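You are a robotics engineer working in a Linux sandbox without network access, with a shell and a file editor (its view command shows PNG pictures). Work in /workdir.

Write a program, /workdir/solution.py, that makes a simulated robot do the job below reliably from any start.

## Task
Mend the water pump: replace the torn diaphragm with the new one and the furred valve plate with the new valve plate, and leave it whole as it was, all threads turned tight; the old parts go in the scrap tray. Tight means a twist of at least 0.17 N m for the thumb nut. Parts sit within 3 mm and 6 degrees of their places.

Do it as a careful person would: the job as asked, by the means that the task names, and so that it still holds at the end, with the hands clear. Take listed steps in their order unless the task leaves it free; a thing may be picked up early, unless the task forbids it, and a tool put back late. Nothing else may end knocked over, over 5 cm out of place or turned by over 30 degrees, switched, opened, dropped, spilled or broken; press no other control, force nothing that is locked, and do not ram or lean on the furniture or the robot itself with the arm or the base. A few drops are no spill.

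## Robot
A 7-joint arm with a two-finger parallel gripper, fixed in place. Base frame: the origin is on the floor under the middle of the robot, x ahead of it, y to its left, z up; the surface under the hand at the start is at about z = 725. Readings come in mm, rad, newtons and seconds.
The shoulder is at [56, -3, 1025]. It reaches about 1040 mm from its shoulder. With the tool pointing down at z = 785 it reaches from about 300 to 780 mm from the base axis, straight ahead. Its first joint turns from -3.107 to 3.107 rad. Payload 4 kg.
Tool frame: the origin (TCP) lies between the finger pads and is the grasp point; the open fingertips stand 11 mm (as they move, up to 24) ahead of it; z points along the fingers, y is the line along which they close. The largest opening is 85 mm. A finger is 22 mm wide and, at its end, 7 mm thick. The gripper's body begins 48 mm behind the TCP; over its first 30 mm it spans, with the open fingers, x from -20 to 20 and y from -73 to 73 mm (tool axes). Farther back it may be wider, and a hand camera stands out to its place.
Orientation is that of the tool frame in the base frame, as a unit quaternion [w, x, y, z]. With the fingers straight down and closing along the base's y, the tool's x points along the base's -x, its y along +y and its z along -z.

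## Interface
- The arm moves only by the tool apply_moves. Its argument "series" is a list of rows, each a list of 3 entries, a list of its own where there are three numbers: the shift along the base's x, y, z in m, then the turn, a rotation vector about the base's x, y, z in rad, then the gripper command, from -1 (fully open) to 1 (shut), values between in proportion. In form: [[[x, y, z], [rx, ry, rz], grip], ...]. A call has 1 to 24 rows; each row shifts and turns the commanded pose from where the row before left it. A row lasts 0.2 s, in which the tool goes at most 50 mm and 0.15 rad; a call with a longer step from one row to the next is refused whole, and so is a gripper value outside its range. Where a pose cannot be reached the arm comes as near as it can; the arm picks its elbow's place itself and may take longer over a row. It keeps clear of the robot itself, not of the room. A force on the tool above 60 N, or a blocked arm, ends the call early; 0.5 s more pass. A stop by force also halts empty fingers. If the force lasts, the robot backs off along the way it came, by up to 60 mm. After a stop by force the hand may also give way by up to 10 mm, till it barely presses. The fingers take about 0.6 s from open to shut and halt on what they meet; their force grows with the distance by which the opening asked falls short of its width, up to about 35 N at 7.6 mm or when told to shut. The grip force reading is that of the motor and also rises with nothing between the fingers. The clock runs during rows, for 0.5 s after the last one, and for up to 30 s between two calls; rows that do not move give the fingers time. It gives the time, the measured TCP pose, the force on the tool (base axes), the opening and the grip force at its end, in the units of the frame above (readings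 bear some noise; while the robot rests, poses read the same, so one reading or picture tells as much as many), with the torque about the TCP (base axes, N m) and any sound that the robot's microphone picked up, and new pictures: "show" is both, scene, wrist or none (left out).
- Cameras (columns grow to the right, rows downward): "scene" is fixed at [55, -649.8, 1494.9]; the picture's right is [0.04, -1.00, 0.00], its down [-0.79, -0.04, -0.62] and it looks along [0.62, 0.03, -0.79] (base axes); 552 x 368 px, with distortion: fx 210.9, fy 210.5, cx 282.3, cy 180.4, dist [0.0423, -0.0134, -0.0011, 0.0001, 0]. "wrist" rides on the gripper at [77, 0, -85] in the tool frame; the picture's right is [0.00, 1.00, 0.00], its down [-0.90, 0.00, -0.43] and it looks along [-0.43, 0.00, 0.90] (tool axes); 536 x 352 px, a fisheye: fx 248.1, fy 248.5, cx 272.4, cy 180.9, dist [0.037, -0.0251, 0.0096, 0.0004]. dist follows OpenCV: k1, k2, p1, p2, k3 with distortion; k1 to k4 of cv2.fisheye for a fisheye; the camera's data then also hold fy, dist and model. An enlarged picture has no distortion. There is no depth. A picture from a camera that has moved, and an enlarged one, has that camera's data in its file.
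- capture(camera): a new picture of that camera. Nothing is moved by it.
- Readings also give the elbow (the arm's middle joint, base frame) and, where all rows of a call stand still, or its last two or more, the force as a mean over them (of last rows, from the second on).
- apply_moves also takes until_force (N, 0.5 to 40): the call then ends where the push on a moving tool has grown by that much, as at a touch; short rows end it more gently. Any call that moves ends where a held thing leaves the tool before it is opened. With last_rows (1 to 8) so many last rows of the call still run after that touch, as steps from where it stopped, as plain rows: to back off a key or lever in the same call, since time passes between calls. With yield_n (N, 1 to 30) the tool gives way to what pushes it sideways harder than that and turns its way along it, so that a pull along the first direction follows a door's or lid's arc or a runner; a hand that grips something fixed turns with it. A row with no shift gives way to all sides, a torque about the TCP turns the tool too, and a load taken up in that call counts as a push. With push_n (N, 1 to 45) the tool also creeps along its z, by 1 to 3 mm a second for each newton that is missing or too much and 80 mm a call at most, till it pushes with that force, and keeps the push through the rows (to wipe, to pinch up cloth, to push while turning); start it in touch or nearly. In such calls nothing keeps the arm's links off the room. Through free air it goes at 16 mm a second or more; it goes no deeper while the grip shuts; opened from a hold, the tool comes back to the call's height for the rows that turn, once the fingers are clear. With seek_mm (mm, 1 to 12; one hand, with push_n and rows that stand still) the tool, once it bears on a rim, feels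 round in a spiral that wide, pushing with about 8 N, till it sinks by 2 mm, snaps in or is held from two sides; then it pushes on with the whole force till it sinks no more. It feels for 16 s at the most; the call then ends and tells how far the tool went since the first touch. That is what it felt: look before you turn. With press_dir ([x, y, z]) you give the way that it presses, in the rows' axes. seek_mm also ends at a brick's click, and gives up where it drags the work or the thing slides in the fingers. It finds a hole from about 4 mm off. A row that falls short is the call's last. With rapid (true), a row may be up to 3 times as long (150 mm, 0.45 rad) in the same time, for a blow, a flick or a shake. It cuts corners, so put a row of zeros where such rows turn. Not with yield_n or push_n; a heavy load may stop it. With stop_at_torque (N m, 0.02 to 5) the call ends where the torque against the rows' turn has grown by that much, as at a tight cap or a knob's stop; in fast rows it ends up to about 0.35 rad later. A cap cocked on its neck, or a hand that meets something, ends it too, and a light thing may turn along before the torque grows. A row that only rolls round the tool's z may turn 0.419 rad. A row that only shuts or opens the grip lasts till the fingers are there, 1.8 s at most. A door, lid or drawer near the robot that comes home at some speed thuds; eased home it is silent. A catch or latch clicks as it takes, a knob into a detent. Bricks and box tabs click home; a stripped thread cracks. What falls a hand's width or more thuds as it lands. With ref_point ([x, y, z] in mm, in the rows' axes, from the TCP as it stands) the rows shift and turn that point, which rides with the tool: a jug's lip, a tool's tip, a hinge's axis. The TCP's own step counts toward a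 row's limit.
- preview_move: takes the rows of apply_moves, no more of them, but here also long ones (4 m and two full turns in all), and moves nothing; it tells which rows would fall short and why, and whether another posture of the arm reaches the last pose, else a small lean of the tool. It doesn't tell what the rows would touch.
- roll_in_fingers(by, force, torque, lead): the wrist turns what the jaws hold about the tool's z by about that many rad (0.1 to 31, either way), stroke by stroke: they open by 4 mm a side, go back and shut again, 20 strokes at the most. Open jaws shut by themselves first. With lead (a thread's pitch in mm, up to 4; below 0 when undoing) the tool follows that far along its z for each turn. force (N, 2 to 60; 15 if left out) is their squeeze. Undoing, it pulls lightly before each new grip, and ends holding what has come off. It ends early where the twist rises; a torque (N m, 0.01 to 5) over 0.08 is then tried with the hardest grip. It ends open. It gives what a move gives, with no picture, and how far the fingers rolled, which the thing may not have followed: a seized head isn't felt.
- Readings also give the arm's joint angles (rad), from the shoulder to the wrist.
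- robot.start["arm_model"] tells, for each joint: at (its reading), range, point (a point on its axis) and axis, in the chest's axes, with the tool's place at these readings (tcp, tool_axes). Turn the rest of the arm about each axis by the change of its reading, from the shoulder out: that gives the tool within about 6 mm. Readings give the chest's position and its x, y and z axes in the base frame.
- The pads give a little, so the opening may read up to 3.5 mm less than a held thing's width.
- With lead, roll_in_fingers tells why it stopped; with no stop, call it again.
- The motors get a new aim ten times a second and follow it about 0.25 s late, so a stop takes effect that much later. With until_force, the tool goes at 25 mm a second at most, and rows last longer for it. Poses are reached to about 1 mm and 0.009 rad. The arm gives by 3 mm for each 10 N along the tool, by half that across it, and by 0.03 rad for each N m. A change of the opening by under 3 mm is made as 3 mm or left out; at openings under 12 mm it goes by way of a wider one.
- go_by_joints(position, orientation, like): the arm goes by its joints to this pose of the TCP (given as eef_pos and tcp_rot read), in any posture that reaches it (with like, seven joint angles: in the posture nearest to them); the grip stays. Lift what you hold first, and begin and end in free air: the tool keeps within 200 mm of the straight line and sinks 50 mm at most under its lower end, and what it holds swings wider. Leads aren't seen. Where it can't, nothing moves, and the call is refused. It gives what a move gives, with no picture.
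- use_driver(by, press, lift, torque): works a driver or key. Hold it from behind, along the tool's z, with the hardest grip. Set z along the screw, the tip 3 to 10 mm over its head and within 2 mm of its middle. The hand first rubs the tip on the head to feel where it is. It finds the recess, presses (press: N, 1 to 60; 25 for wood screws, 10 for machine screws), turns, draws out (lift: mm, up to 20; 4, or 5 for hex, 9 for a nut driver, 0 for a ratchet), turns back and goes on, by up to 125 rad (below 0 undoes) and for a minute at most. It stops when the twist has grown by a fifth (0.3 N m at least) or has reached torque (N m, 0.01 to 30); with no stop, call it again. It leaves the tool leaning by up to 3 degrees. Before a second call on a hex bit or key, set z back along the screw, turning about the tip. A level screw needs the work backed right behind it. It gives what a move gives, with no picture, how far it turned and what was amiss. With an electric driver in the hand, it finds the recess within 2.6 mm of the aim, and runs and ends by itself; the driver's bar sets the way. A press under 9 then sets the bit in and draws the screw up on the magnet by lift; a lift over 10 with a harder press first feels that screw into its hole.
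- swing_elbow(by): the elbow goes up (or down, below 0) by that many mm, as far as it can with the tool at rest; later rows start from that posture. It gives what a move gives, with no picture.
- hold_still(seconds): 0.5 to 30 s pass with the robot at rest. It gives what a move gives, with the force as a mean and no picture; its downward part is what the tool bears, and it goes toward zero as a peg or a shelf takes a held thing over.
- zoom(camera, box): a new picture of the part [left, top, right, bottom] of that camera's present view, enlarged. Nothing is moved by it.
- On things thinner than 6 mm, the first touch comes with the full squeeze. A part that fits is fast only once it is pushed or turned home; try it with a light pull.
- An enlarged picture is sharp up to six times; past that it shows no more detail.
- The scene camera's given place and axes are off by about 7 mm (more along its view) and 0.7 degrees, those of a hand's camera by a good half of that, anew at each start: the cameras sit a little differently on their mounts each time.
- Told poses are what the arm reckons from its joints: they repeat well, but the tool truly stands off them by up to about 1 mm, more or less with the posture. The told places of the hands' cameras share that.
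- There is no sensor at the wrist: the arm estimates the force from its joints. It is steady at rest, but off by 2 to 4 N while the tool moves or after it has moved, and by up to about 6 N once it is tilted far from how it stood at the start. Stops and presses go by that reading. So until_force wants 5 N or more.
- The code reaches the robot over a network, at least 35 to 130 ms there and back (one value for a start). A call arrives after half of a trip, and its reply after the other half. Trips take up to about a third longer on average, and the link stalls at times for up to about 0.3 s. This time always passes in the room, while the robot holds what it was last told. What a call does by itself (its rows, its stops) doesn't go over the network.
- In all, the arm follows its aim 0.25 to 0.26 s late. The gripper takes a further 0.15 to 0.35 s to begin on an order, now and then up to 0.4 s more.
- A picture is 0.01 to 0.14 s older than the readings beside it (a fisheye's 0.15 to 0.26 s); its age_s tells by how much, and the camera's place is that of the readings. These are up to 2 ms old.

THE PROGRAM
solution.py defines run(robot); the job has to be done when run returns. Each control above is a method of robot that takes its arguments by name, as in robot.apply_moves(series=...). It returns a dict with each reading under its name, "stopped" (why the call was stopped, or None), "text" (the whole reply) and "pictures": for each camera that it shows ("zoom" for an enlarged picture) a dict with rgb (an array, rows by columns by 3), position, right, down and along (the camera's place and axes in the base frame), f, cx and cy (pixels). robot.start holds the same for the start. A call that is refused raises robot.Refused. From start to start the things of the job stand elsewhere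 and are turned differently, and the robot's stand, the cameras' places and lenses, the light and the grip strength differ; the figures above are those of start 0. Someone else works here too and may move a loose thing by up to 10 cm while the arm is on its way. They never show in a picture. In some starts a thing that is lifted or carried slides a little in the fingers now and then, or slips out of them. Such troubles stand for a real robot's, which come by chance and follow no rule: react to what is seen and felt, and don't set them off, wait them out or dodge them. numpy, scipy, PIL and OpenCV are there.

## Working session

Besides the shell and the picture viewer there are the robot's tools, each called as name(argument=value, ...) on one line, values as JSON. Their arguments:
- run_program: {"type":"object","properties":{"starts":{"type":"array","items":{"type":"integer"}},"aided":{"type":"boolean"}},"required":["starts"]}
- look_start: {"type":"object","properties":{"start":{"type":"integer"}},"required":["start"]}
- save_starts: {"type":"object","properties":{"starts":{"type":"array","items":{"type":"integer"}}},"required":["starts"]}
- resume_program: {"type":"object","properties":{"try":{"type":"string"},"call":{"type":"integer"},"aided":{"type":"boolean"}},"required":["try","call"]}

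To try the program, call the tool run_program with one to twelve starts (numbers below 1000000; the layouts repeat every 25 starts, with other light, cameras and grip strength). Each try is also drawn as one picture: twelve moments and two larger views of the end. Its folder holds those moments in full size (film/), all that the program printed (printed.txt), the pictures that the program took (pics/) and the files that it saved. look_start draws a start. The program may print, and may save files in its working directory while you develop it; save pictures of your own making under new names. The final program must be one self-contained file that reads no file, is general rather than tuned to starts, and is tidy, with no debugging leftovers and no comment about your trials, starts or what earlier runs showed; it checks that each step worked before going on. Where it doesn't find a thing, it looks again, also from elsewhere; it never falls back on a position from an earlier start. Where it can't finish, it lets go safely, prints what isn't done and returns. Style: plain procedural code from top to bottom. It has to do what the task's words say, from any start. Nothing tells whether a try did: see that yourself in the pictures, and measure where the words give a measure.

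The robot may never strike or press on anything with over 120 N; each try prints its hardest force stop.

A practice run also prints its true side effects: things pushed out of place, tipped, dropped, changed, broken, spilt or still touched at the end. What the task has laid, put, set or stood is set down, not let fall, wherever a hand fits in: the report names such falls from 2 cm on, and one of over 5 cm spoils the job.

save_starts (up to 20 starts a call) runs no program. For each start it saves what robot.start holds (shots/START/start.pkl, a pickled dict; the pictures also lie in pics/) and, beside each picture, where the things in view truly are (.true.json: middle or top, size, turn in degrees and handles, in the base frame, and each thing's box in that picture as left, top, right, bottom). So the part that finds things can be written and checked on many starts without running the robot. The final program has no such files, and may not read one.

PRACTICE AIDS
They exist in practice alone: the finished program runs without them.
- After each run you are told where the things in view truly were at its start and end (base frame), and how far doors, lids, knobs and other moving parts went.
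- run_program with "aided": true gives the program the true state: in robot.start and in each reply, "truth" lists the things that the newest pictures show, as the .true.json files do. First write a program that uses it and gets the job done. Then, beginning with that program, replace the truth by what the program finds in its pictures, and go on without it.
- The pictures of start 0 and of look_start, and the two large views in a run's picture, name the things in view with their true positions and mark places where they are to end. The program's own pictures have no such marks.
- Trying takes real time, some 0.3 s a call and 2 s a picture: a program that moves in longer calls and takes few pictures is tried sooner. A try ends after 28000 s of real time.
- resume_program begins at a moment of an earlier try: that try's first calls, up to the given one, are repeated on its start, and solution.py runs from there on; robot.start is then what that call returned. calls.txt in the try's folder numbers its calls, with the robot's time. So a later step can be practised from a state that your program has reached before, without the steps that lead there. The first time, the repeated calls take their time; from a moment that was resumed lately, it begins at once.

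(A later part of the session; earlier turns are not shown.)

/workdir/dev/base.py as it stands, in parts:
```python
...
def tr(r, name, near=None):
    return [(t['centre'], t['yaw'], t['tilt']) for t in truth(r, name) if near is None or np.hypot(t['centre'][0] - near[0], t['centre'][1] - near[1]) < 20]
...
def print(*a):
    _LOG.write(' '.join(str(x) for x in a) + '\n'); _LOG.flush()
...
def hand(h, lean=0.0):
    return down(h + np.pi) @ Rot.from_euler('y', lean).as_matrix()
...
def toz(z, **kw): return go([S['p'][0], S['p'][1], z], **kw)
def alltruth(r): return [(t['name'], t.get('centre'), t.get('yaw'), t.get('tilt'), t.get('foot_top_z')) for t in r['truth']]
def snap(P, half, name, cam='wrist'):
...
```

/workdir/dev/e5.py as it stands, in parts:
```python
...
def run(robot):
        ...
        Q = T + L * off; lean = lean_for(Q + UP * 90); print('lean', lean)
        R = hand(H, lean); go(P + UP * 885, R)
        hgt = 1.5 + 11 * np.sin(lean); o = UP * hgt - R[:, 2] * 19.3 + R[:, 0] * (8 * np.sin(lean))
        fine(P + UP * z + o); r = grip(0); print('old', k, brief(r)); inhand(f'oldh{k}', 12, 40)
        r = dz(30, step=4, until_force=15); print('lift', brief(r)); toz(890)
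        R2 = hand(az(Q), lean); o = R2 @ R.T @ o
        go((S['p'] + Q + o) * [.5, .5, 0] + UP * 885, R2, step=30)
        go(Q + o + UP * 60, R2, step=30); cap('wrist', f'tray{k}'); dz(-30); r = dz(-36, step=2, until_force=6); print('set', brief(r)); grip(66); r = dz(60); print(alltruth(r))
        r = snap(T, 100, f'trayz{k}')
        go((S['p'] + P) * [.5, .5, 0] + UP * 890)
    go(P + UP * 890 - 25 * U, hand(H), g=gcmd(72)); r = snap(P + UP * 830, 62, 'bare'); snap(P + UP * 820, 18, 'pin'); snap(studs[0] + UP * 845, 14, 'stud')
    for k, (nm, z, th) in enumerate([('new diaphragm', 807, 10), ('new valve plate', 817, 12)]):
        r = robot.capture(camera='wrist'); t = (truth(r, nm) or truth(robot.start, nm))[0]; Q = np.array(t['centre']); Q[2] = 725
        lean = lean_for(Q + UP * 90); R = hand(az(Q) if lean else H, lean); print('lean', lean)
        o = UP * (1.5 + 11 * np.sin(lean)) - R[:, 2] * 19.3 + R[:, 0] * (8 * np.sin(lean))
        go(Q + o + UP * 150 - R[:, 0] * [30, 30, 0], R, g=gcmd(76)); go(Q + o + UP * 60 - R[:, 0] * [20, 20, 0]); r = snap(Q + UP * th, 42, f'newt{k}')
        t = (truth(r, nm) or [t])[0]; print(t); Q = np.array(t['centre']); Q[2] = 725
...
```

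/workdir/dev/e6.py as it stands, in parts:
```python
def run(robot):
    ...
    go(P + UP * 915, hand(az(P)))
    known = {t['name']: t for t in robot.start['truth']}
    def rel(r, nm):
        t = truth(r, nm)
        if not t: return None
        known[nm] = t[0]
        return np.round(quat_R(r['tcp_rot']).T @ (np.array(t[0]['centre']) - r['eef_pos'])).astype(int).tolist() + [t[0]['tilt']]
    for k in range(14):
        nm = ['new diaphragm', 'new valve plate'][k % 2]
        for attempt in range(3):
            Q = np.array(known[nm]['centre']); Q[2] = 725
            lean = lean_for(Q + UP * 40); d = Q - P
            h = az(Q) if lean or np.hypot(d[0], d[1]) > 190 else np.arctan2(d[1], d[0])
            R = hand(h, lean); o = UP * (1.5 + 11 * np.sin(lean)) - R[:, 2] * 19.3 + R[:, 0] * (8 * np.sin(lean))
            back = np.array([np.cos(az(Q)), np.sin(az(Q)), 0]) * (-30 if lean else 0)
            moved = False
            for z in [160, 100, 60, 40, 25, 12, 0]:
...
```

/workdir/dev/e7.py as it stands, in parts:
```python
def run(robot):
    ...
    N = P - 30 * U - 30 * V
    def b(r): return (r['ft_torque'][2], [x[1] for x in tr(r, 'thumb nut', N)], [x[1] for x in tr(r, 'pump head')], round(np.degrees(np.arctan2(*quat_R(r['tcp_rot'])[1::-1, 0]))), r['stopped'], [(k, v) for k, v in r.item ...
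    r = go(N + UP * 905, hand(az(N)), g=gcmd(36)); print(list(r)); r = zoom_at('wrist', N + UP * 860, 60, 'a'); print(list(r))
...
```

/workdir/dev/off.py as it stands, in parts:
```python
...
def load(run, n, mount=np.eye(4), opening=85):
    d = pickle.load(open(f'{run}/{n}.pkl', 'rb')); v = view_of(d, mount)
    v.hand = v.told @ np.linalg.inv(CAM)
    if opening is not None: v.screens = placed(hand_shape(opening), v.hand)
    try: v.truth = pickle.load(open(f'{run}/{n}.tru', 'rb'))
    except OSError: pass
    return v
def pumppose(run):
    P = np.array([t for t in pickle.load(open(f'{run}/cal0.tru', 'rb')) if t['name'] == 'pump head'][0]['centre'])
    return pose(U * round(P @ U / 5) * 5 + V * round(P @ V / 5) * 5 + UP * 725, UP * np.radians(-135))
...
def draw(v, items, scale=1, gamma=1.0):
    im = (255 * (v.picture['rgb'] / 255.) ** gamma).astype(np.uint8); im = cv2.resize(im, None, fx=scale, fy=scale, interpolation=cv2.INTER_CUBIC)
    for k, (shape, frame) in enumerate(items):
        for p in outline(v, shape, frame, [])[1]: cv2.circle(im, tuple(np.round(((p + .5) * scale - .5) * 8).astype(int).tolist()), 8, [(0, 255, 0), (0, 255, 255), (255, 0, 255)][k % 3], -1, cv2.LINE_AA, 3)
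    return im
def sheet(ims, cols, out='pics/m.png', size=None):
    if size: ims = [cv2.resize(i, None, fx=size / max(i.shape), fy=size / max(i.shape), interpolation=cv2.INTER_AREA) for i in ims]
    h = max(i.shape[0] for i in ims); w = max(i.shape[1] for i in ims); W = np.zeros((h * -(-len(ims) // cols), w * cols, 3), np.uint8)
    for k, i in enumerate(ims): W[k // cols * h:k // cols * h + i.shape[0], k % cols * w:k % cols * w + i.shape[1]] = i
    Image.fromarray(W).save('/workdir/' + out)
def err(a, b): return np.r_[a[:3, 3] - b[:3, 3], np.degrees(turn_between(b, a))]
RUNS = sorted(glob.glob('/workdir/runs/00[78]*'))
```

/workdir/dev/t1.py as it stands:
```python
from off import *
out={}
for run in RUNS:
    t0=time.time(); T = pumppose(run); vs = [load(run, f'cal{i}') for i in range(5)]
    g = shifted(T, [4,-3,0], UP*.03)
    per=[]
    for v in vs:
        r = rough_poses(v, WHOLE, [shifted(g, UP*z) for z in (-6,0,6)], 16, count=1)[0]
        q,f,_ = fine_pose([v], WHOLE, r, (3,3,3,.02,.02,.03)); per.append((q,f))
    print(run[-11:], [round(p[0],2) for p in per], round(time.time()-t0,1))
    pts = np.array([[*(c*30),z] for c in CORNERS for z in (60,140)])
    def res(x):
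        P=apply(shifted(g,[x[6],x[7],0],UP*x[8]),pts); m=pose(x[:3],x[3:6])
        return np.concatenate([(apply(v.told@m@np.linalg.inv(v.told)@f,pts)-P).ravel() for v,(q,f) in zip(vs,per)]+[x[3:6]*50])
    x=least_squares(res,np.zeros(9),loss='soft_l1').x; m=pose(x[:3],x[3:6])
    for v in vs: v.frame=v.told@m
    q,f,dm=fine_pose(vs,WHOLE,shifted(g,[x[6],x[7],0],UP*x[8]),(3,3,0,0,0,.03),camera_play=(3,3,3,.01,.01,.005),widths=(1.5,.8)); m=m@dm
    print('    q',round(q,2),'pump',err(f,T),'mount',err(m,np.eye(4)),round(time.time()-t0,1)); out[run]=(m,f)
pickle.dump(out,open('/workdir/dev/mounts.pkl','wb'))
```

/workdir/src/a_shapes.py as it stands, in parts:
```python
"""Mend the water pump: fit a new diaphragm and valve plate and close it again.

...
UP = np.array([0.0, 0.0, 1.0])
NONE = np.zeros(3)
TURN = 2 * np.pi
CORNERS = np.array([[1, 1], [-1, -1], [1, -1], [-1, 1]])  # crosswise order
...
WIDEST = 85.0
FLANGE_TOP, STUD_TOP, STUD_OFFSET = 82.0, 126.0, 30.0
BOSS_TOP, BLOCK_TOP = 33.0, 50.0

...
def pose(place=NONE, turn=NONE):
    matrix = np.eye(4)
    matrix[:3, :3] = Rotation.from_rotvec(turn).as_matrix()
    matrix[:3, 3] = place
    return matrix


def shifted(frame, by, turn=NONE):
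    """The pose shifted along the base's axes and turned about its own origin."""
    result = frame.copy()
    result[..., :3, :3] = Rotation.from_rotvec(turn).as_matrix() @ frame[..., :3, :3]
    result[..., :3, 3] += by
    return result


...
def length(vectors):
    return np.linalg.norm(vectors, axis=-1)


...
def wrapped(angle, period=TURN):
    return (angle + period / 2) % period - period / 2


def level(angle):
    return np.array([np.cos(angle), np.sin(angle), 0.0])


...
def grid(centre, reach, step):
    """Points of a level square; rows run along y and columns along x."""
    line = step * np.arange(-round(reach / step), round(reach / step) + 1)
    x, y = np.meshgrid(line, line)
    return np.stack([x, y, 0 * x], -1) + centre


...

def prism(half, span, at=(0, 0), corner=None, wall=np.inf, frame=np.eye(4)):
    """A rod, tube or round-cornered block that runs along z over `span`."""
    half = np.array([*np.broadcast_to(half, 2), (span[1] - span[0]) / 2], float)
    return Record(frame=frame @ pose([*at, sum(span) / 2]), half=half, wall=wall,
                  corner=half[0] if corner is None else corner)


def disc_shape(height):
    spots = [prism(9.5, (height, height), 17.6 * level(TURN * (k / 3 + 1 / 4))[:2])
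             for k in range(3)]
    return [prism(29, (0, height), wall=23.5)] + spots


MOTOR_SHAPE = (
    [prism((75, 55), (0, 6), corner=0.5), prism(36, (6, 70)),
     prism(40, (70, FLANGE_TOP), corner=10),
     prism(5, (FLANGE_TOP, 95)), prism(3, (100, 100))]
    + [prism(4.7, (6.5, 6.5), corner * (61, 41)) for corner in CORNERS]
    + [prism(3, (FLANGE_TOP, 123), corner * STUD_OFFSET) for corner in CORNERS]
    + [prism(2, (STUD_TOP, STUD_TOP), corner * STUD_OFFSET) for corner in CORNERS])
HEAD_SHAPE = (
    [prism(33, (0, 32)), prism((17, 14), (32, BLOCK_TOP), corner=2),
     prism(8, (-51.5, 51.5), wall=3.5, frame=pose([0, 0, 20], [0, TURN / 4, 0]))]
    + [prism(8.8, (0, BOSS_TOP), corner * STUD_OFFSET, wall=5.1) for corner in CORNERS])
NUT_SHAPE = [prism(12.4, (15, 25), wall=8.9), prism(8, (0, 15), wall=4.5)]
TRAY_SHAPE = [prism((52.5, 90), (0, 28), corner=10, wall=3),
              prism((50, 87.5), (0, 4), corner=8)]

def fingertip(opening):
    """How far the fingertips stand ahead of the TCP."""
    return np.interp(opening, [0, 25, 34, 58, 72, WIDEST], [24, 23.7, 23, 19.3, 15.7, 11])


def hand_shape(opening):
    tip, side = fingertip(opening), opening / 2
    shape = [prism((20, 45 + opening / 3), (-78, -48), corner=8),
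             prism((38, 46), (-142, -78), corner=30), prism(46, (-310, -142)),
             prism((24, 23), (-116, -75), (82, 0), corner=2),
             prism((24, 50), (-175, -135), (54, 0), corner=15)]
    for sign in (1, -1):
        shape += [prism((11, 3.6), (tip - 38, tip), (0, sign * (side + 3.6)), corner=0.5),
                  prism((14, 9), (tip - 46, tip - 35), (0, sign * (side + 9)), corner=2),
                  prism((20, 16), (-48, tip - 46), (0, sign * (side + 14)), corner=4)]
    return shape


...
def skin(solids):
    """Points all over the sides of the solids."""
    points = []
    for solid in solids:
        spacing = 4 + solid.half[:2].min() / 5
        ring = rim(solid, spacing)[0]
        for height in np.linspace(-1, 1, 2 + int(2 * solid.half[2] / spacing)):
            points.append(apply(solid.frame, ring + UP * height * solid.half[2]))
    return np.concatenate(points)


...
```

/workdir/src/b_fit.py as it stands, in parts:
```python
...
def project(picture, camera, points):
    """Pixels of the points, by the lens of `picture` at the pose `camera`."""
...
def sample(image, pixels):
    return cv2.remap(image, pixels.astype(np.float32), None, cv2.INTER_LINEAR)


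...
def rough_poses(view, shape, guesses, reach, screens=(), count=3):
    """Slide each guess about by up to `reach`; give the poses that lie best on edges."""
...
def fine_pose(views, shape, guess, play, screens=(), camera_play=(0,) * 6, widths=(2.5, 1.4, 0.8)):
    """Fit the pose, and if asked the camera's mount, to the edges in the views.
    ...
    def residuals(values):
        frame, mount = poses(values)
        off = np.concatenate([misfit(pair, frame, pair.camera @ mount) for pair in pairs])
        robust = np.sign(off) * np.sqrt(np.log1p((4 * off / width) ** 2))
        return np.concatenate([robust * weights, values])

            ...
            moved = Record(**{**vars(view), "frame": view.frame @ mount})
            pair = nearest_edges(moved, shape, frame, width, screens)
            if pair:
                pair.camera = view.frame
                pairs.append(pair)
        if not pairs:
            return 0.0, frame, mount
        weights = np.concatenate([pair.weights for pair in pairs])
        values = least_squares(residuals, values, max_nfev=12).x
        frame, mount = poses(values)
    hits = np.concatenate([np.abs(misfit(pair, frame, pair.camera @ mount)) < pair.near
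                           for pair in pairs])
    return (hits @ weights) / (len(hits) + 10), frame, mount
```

```bash
cd /workdir && python3 - <<'E'
import re
s=open('src/a_shapes.py').read()
a=s.index('MOTOR_SHAPE = ('); b=s.index('TRAY_SHAPE =')
s=s[:a]+'''MOTOR_SHAPE = (
    [prism((75, 55), (0, 6.3), corner=0.5), prism(36, (6, 66)),
     prism(39.8, (66, FLANGE_TOP), corner=8),
     prism(5, (FLANGE_TOP, 97.5)), prism(3, (PIN_TOP, PIN_TOP))]
    + [prism(4.9, (7, 7), corner * (60.5, 40.5)) for corner in CORNERS]
    + [prism(2.9, (FLANGE_TOP, 125), corner * STUD_OFFSET) for corner in CORNERS]
    + [prism(2, (STUD_TOP, STUD_TOP), corner * STUD_OFFSET) for corner in CORNERS])
HEAD_SHAPE = (
    [prism(32.7, (0, 29.5)), prism((16.8, 14), (29.5, 49.2), corner=2.8),
     prism(8.5, (-51.5, 51.5), wall=4, frame=pose([0, 0, 15], [0, TURN / 4, 0]))]
    + [prism(9, (0, BOSS_TOP), corner * STUD_OFFSET, wall=5.6) for corner in CORNERS])
NUT_SHAPE = [prism(12.15, (15, 25), wall=8.75), prism(9, (0, 15), wall=5.6)]
'''+s[b:]
s=s.replace('FLANGE_TOP, STUD_TOP, STUD_OFFSET = 82.0, 126.0, 30.0','FLANGE_TOP, PIN_TOP, STUD_TOP, STUD_OFFSET = 82.0, 100.0, 126.0, 30.0')
s=s.replace('''             prism((24, 23), (-116, -75), (82, 0), corner=2),
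''','''             prism((85, 22), (-120, -78), (10, 0), corner=2),
''')
open('src/a_shapes.py','w').write(s)
E
cd dev && python3 t1.py | grep ' q ' && cat > t4.py <<'E'
from off import *
M=pickle.load(open('mounts.pkl','rb'))
def tp(t):
    h=t['size'][2]; return pose(np.array(t['centre'])*[1,1,0]+UP*(t['foot_top_z'][0]+t['foot_top_z'][1]-h)/2, UP*np.radians(t['yaw']))
rng=np.random.default_rng(0); ims=[]
def test(run,n,name,shape,op,play,period,show=False):
    m,T=M[run]; v=load(run,n,m,op); ts=[t for t in v.truth if t['name']==name]
    if not ts: return
    t=min(ts,key=lambda t:length((np.array(t['centre'])-v.hand[:3,3])[:2])); X=tp(t)
    if length((X[:3,3]-v.hand[:3,3])[:2])>50: return
    t0=time.time(); g=shifted(X,rng.uniform(-5,5,3)*[1,1,0])
    gs=[shifted(g,NONE,UP*a) for a in (np.arange(0,period,.15)+.07 if period else [0])]
    q,f,_=max((fine_pose([v],shape,r,play) for r in rough_poses(v,shape,gs,12)),key=lambda x:x[0],default=(0,X,0))
    e=err(f,X); e[5]=wrapped(e[5],np.degrees(period)) if period else 0; R=v.hand[:3,:3]
    if show: ims.append(draw(v,[(shape,f)],1,.7))
    return np.r_[q,e[:3]@R,e[3:]@R,time.time()-t0]
def rep(lbl,rs):
    rs=np.array([r for r in rs if r is not None]); print(lbl,len(rs),'q',np.sort(rs[:,0])[[0,1,len(rs)//2,-1]],'t',rs[:,-1].mean().round(2)); rs=rs[rs[:,0]>.3]; print('     mean',rs[:,1:7].mean(0),'sd',rs[:,1:7].std(0),'max',np.abs(rs[:,1:7]).max(0))
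REST=(3,3,.3,.003,.003,.1); HELD=(3,3,3,.05,.05,.1); R7=RUNS[:5]; D=[('new diaphragm',disc_shape(10)),('new valve plate',disc_shape(12))]; O=[('furred valve plate',disc_shape(12)),('torn diaphragm',disc_shape(10))]
rep('nutt',[test(r,f'nutt{k}','thumb nut',NUT_SHAPE,40,REST,0,r==R7[1] and k==0) for r in R7 for k in range(4)])
for n in('nuth','nutg','nuti'): rep(n,[test(r,f'{n}{k}','thumb nut',NUT_SHAPE,24.5,HELD,0,r==R7[1] and k==0) for r in R7 for k in range(4)])
rep('headt',[test(r,'headt','pump head',HEAD_SHAPE,48,REST,np.pi,r==R7[1]) for r in R7])
rep('headh',[test(r,f'headh{k}','pump head',HEAD_SHAPE,34,HELD,np.pi,r==R7[1] and k==3) for r in R7 for k in range(4)])
for k in (0,1):
    rep(f'newt{k}',[test(r,f'newt{k}',*D[k],76,REST,TURN/3) for r in RUNS])
    rep(f'newh{k}',[test(r,f'newh{k}',*D[k],57,HELD,TURN/3) for r in RUNS])
    rep(f'newi{k}',[test(r,f'newi{k}',*D[k],57,HELD,TURN/3,r==R7[2]) for r in R7])
    rep(f'open{k}',[test(r,f'open{k}',*O[k],72,REST,TURN/3,r==R7[1]) for r in R7])
    rep(f'oldh{k}',[test(r,f'oldh{k}',*O[k],57,HELD,TURN/3) for r in R7])
for r in R7:
    m,T=M[r]
    for k in (0,1):
        v=load(r,f'trayz{k}',m,66); t=[t for t in v.truth if t['name']=='scrap'][0]; X=pose(np.array(t['top'])-4*UP,UP*np.radians(t['yaw']))
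        q,f,_=max((fine_pose([v],TRAY_SHAPE,x,REST) for x in rough_poses(v,TRAY_SHAPE,[shifted(X,[5,-7,0],UP*a) for a in np.arange(.03,np.pi,.06)],20)),key=lambda x:x[0]); print('tray',round(q,2),err(f,X))
        if r==R7[1]: ims.append(draw(v,[(TRAY_SHAPE,f)]))
sheet(ims,4,size=480)
E
python3 t4.py
```

```text
    q 0.69 pump [-0.03 -0.39  0.    0.    0.   -1.14] mount [-0.26  1.2   5.87  0.11 -0.27  0.42] 2.0
    q 0.61 pump [-0.37 -0.44  0.    0.    0.   -0.28] mount [ 4.86  1.52  1.26 -0.21 -0.19  0.46] 2.1
    q 0.64 pump [-0.28  0.25  0.    0.    0.    0.71] mount [-3.32  1.77 -2.79  0.12  0.4  -0.07] 2.0
    q 0.59 pump [ 0.1   0.49  0.    0.    0.   -0.62] mount [ 2.32 -0.84 -7.43 -0.2  -0.91  0.83] 2.1
    q 0.63 pump [-0.04  0.14  0.    0.    0.   -0.43] mount [-0.99 -1.81  1.99 -0.08 -0.02  0.09] 2.0
    q 0.66 pump [-0.25 -0.45  0.    0.    0.   -0.34] mount [ 5.05  1.9   1.4  -0.08 -0.29  0.56] 2.1
    q 0.71 pump [-0.41  0.13  0.    0.    0.   -0.49] mount [ 0.17  2.73 -0.74  0.54 -0.09  0.51] 2.0
    q 0.73 pump [0.22 0.   0.   0.   0.   0.31] mount [-3.57  3.88 -4.54  0.14  0.22 -0.01] 2.0
    q 0.67 pump [1.1  0.44 0.   0.   0.   0.21] mount [ 0.78  1.38 -1.33  0.27  0.41 -0.11] 2.1
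    q 0.72 pump [ 0.2   0.13  0.    0.    0.   -0.21] mount [-1.32  4.92 -4.81  0.11 -0.02  0.17] 2.0
    q 0.7 pump [-0.63 -0.36  0.    0.    0.   -0.41] mount [ 2.49 -0.87 -7.37  0.41  0.05  0.53] 2.2
    q 0.72 pump [ 0.23 -0.38  0.    0.    0.   -0.05] mount [-1.28  0.02 -3.4   0.46 -0.25 -0.23] 2.0
    q 0.73 pump [0.05 0.08 0.   0.   0.   0.52] mount [ 1.7   2.17  3.09  0.21  0.16 -0.64] 2.2
    q 0.68 pump [0.47 0.31 0.   0.   0.   0.3 ] mount [-0.88 -1.13 -6.34  0.4   0.01 -0.22] 2.2
    q 0.72 pump [-0.02 -0.27  0.    0.    0.   -0.05] mount [-3.02 -2.17 -1.62  0.69 -0.09  0.42] 1.9
    q 0.71 pump [-0.26  0.11  0.    0.    0.   -0.14] mount [ 0.71 -2.48  1.01  0.13  0.19 -0.46] 2.1
    q 0.67 pump [-0.23 -0.05  0.    0.    0.   -0.07] mount [-1.21 -1.88  2.14 -0.02  0.13 -0.34] 2.0
nutt 16 q [0.65 0.65 0.71 0.8 ] t 0.06
     mean [-0.23  0.24  0.08  0.   -0.02 -0.  ] sd [0.66 0.79 0.04 0.04 0.03 0.  ] max [1.53 2.08 0.18 0.07 0.08 0.  ]
nuth 16 q [0.64 0.65 0.71 0.76] t 0.05
     mean [-3.37 -0.02  2.63  0.11 -1.57 -0.  ] sd [0.42 0.49 0.44 0.54 0.3  0.  ] max [3.92 0.98 3.6  1.39 2.36 0.  ]
nutg 16 q [0.55 0.57 0.67 0.78] t 0.06
     mean [-3.01 -0.18  1.89  0.26 -2.24 -0.  ] sd [0.43 0.54 0.43 0.55 0.3  0.01] max [3.64 1.06 2.58 1.04 2.75 0.01]
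nuti 18 q [0.38 0.4  0.67 0.76] t 0.06
     mean [-2.99 -0.15  1.65  0.03 -2.17  0.  ] sd [1.05 0.45 1.66 0.83 0.34 0.01] max [3.87 1.01 3.01 1.97 2.74 0.02]
headt 5 q [0.47 0.68 0.68 0.71] t 0.78
     mean [-0.33  0.05 -0.22  0.41 -0.05  0.28] sd [0.67 0.77 0.54 0.35 0.12 0.6 ] max [1.59 1.13 0.85 0.96 0.19 1.04]
headh 19 q [0.33 0.36 0.48 0.58] t 0.73
     mean [-0.72 -0.35  0.49  0.53 -0.14  0.48] sd [0.74 0.8  0.66 0.59 0.54 1.12] max [2.48 2.05 1.88 1.53 1.33 1.91]
newt0 17 q [0.9  0.91 0.93 0.95] t 0.23
     mean [-0.28  0.3   0.2  -0.04  0.07  0.24] sd [0.74 0.66 0.93 0.08 0.06 0.63] max [2.12 1.36 2.21 0.33 0.21 1.54]
newh0 16 q [0.69 0.7  0.79 0.83] t 0.27
     mean [-2.83 -0.28  2.78  1.19 -1.39  0.17] sd [0.49 0.5  0.4  0.98 0.4  0.61] max [3.64 1.58 3.78 2.36 2.07 1.27]
newi0 4 q [0.74 0.78 0.79 0.8 ] t 0.25
     mean [-3.11 -0.3   3.26  1.31 -1.58  0.5 ] sd [0.9  0.75 0.4  0.91 0.46 0.58] max [4.54 1.31 3.74 2.23 2.24 1.15]
open0 5 q [0.73 0.74 0.75 0.79] t 0.25
     mean [-0.14 -0.36  0.34 -0.07  0.04  0.26] sd [0.61 0.41 0.41 0.06 0.03 0.67] max [1.04 0.92 0.84 0.17 0.09 1.19]
oldh0 5 q [0.66 0.69 0.72 0.75] t 0.28
     mean [-0.69 -0.01  0.02 -0.29  0.24  0.36] sd [0.54 0.43 0.6  0.13 0.42 0.58] max [1.57 0.85 1.03 0.45 0.7  1.36]
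newt1 17 q [0.93 0.94 0.95 0.95] t 0.25
     mean [-0.13  0.31  0.22 -0.11  0.14  0.19] sd [0.49 0.57 0.68 0.12 0.05 0.43] max [1.19 1.45 2.22 0.36 0.22 0.9 ]
newh1 17 q [0.87 0.88 0.92 0.94] t 0.25
     mean [-0.4   0.03 -0.14 -0.28  0.39  0.15] sd [0.41 0.51 0.28 0.23 0.12 0.54] max [1.29 0.92 0.65 0.58 0.59 1.09]
newi1 5 q [0.84 0.85 0.86 0.91] t 0.28
     mean [-0.64 -0.31 -0.14 -0.15  0.38  0.37] sd [0.29 0.46 0.45 0.21 0.18 0.81] max [1.18 1.03 0.63 0.46 0.69 1.11]
open1 5 q [0.81 0.82 0.82 0.84] t 0.25
     mean [-0.87 -0.03  0.29 -0.08  0.08  0.5 ] sd [0.7  0.67 0.17 0.05 0.05 0.6 ] max [1.94 1.32 0.61 0.12 0.15 1.53]
oldh1 5 q [0.58 0.61 0.64 0.65] t 0.28
     mean [-2.97 -0.2   2.92  1.19 -1.81  0.65] sd [0.51 0.68 0.59 0.41 0.24 0.93] max [3.68 0.97 3.89 2.   2.12 2.15]
tray 0.28 [  0.72  -0.42  -1.    -0.05   0.61 177.14]
tray 0.43 [  0.18  -2.18  -0.64  -0.45   0.96 178.14]
tray 0.7 [-1.64  1.01 -1.07  0.03 -0.01 -0.29]
tray 0.46 [-0.02 -1.53 -0.13 -0.4  -0.84 -0.31]
tray 0.56 [-1.17  0.86 -2.55 -0.28  0.22  1.15]
tray 0.41 [-0.87 -0.03 -0.18  0.4   0.91  1.52]
tray 0.66 [ -0.05   1.9   -1.95  -1.    -0.43 179.08]
tray 0.63 [  0.67   0.71  -1.89   0.32   0.46 178.9 ]
tray 0.35 [ -0.44   0.4   -0.58  -0.18   0.45 178.21]
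tray 0.61 [ 0.5   0.3  -0.51 -0.07  0.06 -0.51]
```

View /workdir/pics/m.png

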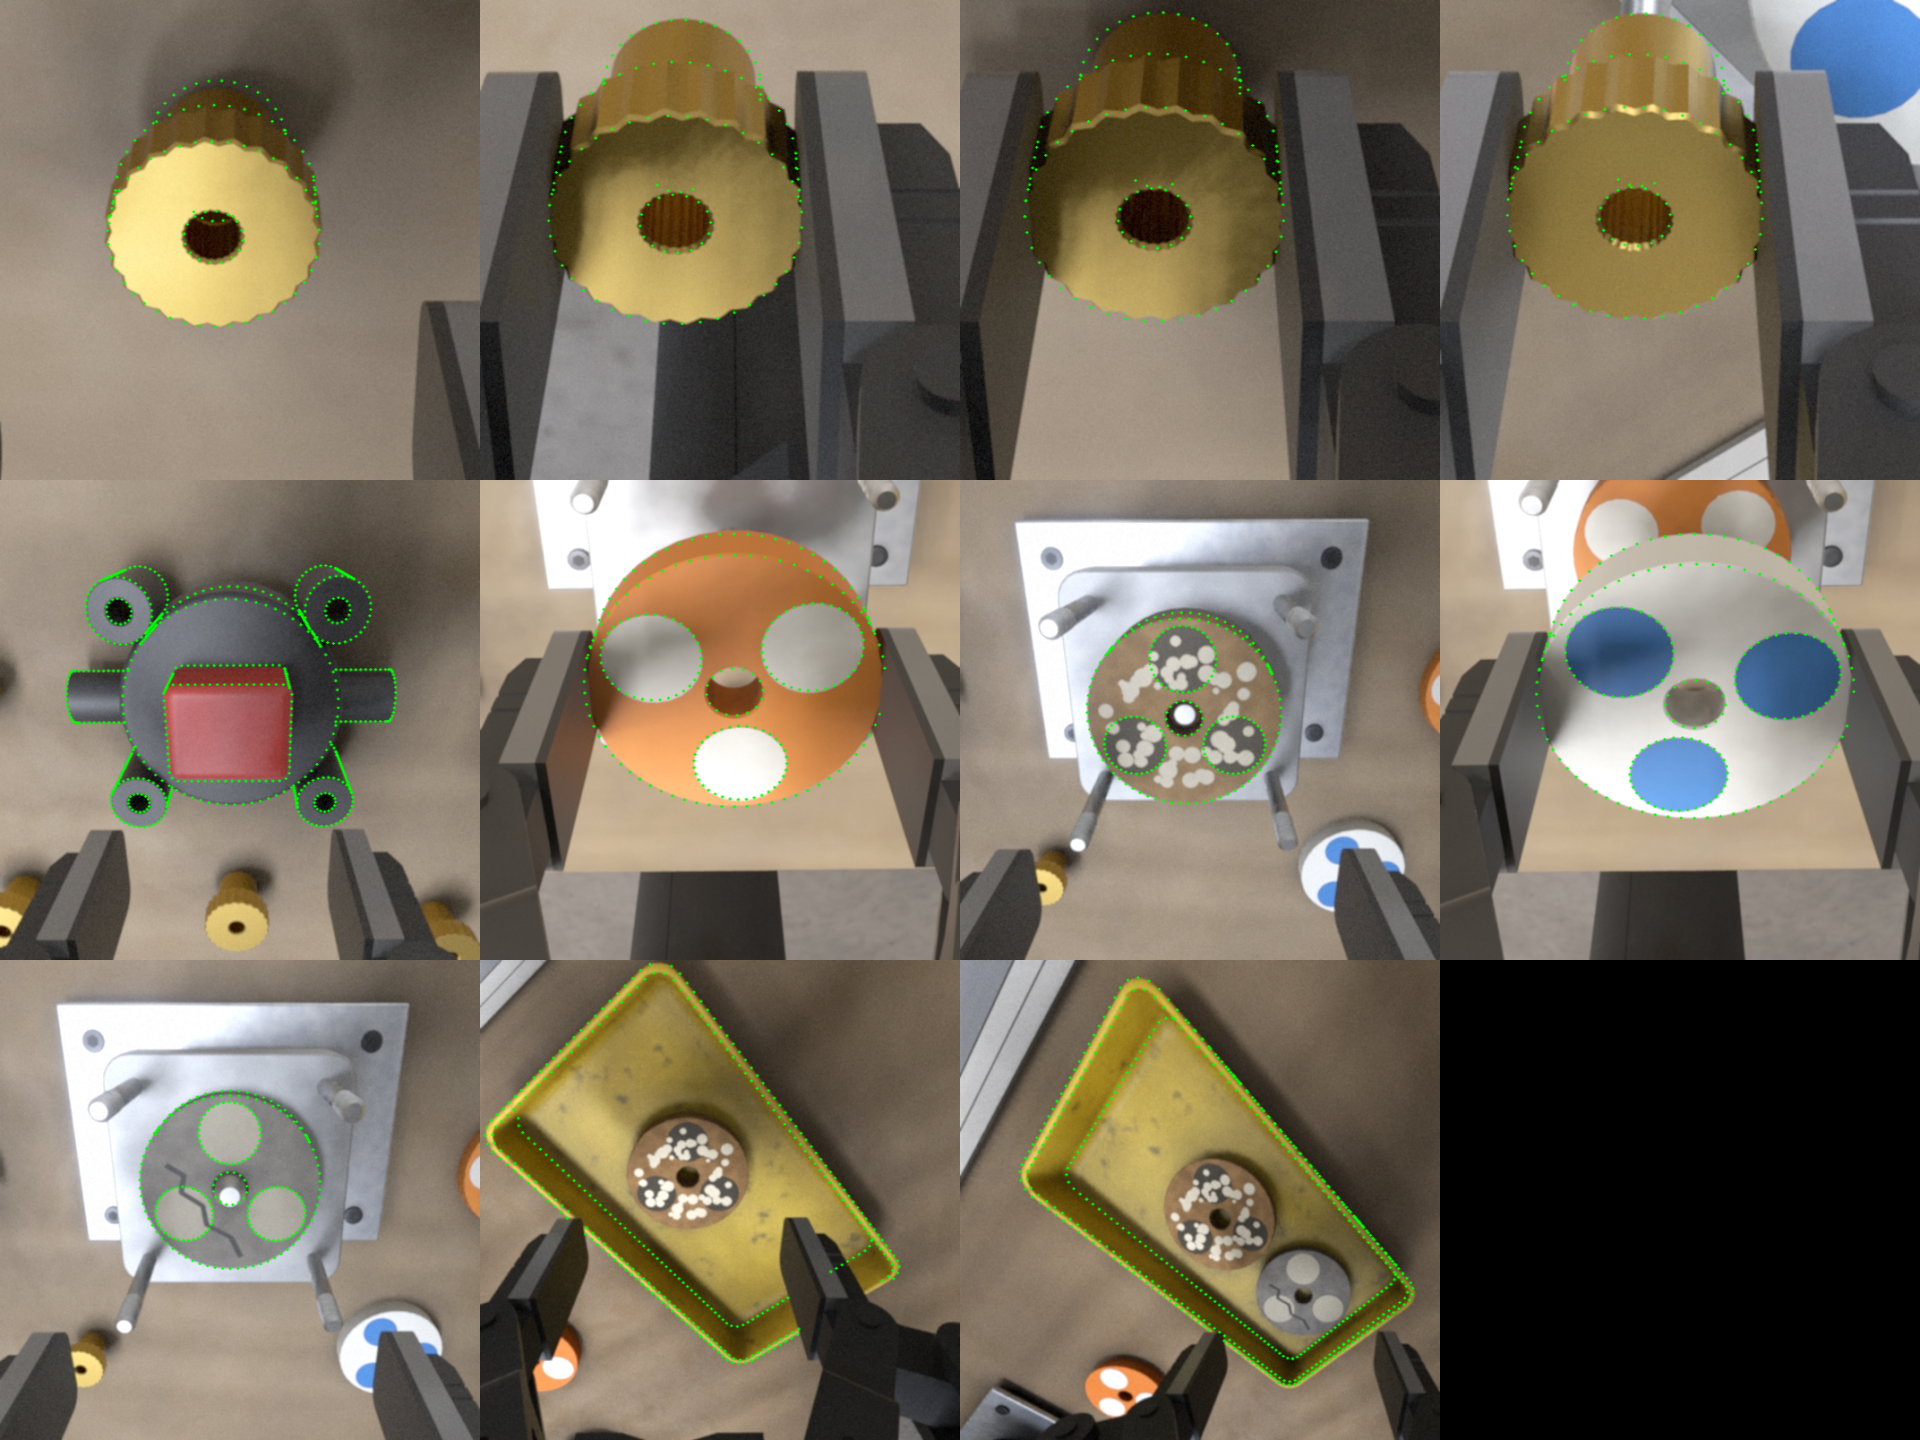

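```bash
cd /workdir && python3 - <<'E'
s=open('src/a_shapes.py').read()
s=s.replace('''def prism(half, span, at=(0, 0), corner=None, wall=np.inf, frame=np.eye(4)):
    """A rod, tube or round-cornered block that runs along z over `span`."""''','''def prism(half, span, at=(0, 0), corner=None, wall=np.inf, frame=np.eye(4), edged=True):
    """A rod, tube or round-cornered block that runs along z over `span`."""''')
s=s.replace('''                  corner=half[0] if corner is None else corner)''','''                  corner=half[0] if corner is None else corner, edged=edged)''')
a=s.index('NUT_SHAPE ='); b=s.index('\n\ndef fingertip')
s=s[:a]+'''NUT_SHAPE = [prism(11.9, (15, 25), wall=8.5), prism(8, (0, 15), wall=4.6)]
TRAY_SHAPE = [prism((52.5, 90), (27.5, 27.5), corner=10, wall=3),
              prism((52.5, 90), (0, 28), corner=10, wall=3, edged=False),
              prism((50, 87.5), (0, 12), corner=8, wall=3, edged=False),
              prism((50, 87.5), (0, TRAY_FLOOR), corner=8, edged=False)]
'''+s[b:]
s=s.replace('BOSS_TOP, BLOCK_TOP = 33.0, 50.0','BOSS_TOP, BLOCK_TOP, TRAY_FLOOR = 33.0, 50.0, 4.0')
s=s.replace('''    for solid in solids:
        spacing = 1.2''','''    for solid in (solid for solid in solids if solid.edged):
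        spacing = 1.2''')
open('src/a_shapes.py','w').write(s)
s=open('src/b_fit.py').read()
s=s.replace('''        return np.concatenate([robust * weights, values])''','''        return np.concatenate([robust * weights * trust, values])''')
s=s.replace('''        values = least_squares(''','''        trust = np.sqrt(40 * len(pairs) / (weights @ weights + 40))
        values = least_squares(''')
open('src/b_fit.py','w').write(s)
E
cd dev && python3 t1.py | grep ' q ' | cut -c1-60 && python3 t4.py | grep -v '^tray' | head -14;  cat > t5.py <<'E'
from off import *
M=pickle.load(open('mounts.pkl','rb')); ims=[]
def tint(rgb):
    l=np.log(np.asarray(rgb,np.float32)+8); return np.stack([l[...,0]-l[...,1],l[...,1]-l[...,2],l[...,1]],-1)
for run in RUNS[5:]:
    m,T=M[run]; v=load(run,'survey0',m); tr={t['name']:t for n in('start_scene','survey0') for t in load(run,n).truth}
    def col(P): return np.median(tint(sample(v.picture['rgb'],project(v.picture,v.frame,np.reshape(P,(1,-1,3))))[0]),0)
    ring=T[:3,3]+np.array([r*level(a) for a in np.arange(0,TURN,.1) for r in(140,170)]); w=col(ring)
    def dp(n,r,a): t=tr[n]; return [np.array(t['centre'])+UP*5+r*level(np.radians(t['yaw']+90+a+120*k)) for k in range(3)]
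    print(run[-2:],'wood',w,'orange',col(dp('new diaphragm',20,60))-w,'blue',col(dp('new valve plate',17,0))-w,'white',col(dp('new valve plate',20,60))-w,'tray',col(np.array(tr['scrap']['top']))-w,'red',col(T[:3,3]+UP*132)-w,'floor',col(T[:3,3]-260*U+330*V)-w)
    G=grid(T[:3,3],500,2.5); px=project(v.picture,v.frame,G); rgb=sample(v.picture['rgb'],px); t=tint(cv2.blur(rgb,(3,3)))-w
    if len(ims)<12: ims+= [rgb,np.clip(128+t*[600,600,100],0,255).astype(np.uint8)]
sheet(ims,4)
E
python3 t5.py | tr -s ' '
```

```text
    q 0.69 pump [ 0.02 -0.34  0.    0.    0.   -0.66] mount 
    q 0.61 pump [-0.32 -0.4   0.    0.    0.    0.1 ] mount 
    q 0.62 pump [-0.32  0.2   0.    0.    0.    0.49] mount 
    q 0.57 pump [0.21 0.64 0.   0.   0.   0.34] mount [ 1.19
    q 0.63 pump [-0.02  0.14  0.    0.    0.   -0.37] mount 
    q 0.65 pump [-0.22 -0.45  0.    0.    0.    0.22] mount 
    q 0.7 pump [-0.37  0.15  0.    0.    0.   -0.05] mount [
    q 0.73 pump [ 0.21 -0.03  0.    0.    0.    0.24] mount 
    q 0.66 pump [ 1.08  0.42  0.    0.    0.   -0.02] mount 
    q 0.71 pump [ 0.2   0.11  0.    0.    0.   -0.07] mount 
    q 0.7 pump [-0.62 -0.35  0.    0.    0.    0.  ] mount [
    q 0.73 pump [ 0.23 -0.39  0.    0.    0.   -0.14] mount 
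    q 0.73 pump [-0.    0.03  0.    0.    0.   -0.05] mount 
    q 0.67 pump [0.46 0.29 0.   0.   0.   0.12] mount [-0.71
    q 0.71 pump [ 0.02 -0.25  0.    0.    0.    0.34] mount 
    q 0.71 pump [-0.29  0.07  0.    0.    0.   -0.6 ] mount 
    q 0.67 pump [-0.26 -0.06  0.    0.    0.   -0.39] mount 
nutt 16 q [0.7  0.71 0.76 0.81] t 0.06
     mean [-0.23  0.26  0.04 -0.01 -0.03 -0.  ] sd [0.64 0.73 0.04 0.01 0.01 0.  ] max [1.4  1.9  0.11 0.02 0.05 0.  ]
nuth 16 q [0.68 0.72 0.77 0.81] t 0.04
     mean [-0.71  0.2   0.18 -0.17 -0.15  0.  ] sd [0.34 0.4  0.32 0.33 0.22 0.  ] max [1.22 0.87 0.89 1.36 0.53 0.  ]
nutg 16 q [0.58 0.58 0.7  0.77] t 0.05
     mean [-0.61  0.17 -0.17 -0.34 -0.57  0.  ] sd [0.3  0.34 0.25 0.31 0.36 0.  ] max [1.11 0.8  0.56 0.85 1.1  0.  ]
nuti 18 q [0.35 0.41 0.72 0.8 ] t 0.05
     mean [-0.61 -0.06 -0.23  0.09 -0.37 -0.  ] sd [0.87 0.47 1.   0.42 0.39 0.  ] max [2.7  0.97 3.73 0.73 0.89 0.01]
headt 5 q [0.45 0.67 0.68 0.72] t 0.61
     mean [-0.29  0.   -0.05  0.02 -0.03 -0.06] sd [0.59 0.78 0.2  0.05 0.03 0.47] max [1.42 1.16 0.3  0.07 0.07 0.58]
headh 19 q [0.32 0.33 0.47 0.58] t 0.69
     mean [-0.55 -0.03  0.62  0.22 -0.12 -0.33] sd [0.72 0.7  0.53 0.82 0.47 1.69] max [2.44 1.55 1.8  1.68 1.2  4.73]
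newt0 17 q [0.75 0.84 0.93 0.95] t 0.24
     mean [-0.2   0.28  0.12 -0.01  0.02  0.15] sd [0.74 0.72 0.35 0.03 0.02 0.44] max [2.13 1.56 0.64 0.07 0.07 1.13]
t2 wood [0.12 0.15 4.95] orange [ 0.43 0.54 -0.14] blue [-0.69 -0.71 -0.08] white [-0.14 -0.18 0.56] tray [0.02 0.76 0.39] red [ 0.68 -0.19 -0.24] floor [-0.1 -0.14 -0.08]
25 wood [0.18 0.27 4.84] orange [ 0.41 0.56 -0.11] blue [-0.77 -0.73 -0.07] white [-0.15 -0.21 0.59] tray [-0. 0.8 0.37] red [ 0.63 -0.17 -0.23] floor [-0.1 -0.16 -0.16]
26 wood [0.19 0.29 4.76] orange [ 0.41 0.53 -0.09] blue [-0.75 -0.74 -0.13] white [-0.15 -0.19 0.54] tray [-0. 0.73 0.41] red [ 0.7 -0.18 -0.28] floor [-0.08 -0.17 -0.03]
28 wood [0.16 0.26 4.98] orange [ 0.39 0.51 -0.09] blue [-0.56 -0.63 0.15] white [-0.16 -0.26 0.59] tray [0.03 0.79 0.27] red [ 0.65 -0.2 -0.25] floor [-0.08 -0.13 -0.21]
29 wood [0.19 0.26 4.76] orange [ 0.41 0.52 -0.09] blue [-0.75 -0.74 -0.07] white [-0.16 -0.2 0.64] tray [0. 0.81 0.41] red [ 0.68 -0.18 -0.23] floor [-0.1 -0.18 -0.15]
31 wood [0.14 0.22 4.96] orange [ 0.42 0.53 -0.13] blue [-0.65 -0.69 -0.02] white [-0.14 -0.22 0.61] tray [0.02 0.79 0.37] red [ 0.64 -0.19 -0.19] floor [-0.09 -0.16 -0.22]
32 wood [0.14 0.2 4.98] orange [0.24 0.33 0.21] blue [-0.8 -0.75 -0.34] white [-0.14 -0.19 0.41] tray [0.02 0.84 0.28] red [ 0.64 -0.18 -0.22] floor [-0.09 -0.18 -0.15]
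33 wood [0.17 0.27 4.74] orange [0.32 0.39 0.28] blue [-0.75 -0.73 0.04] white [-0.15 -0.2 0.73] tray [0.01 0.81 0.29] red [ 0.68 -0.18 -0.21] floor [-0.11 -0.16 -0.13]
34 wood [0.12 0.22 4.76] orange [ 0.43 0.53 -0.03] blue [-0.7 -0.73 -0.42] white [-0.14 -0.19 0.31] tray [-0. 0.78 0.4 ] red [ 0.68 -0.19 -0.27] floor [-0.09 -0.18 -0.13]
35 wood [0.13 0.19 4.71] orange [ 0.44 0.55 -0.22] blue [-0.75 -0.71 0.03] white [-0.15 -0.19 0.7 ] tray [0.01 0.73 0.4 ] red [ 0.68 -0.19 -0.26] floor [-0.1 -0.18 -0.12]
36 wood [0.08 0.16 4.97] orange [ 0.4 0.49 -0.09] blue [-0.76 -0.7 0.01] white [-0.09 -0.16 0.6 ] tray [0.01 0.71 0.44] red [ 0.64 -0.19 -0.2 ] floor [-0.1 -0.17 -0.17]
t5 wood [0.17 0.27 4.78] orange [ 0.43 0.56 -0.16] blue [-0.74 -0.74 -0.01] white [-0.15 -0.21 0.68] tray [0.01 0.91 0.33] red [ 0.67 -0.17 -0.26] floor [-0.08 -0.18 -0.16]
```

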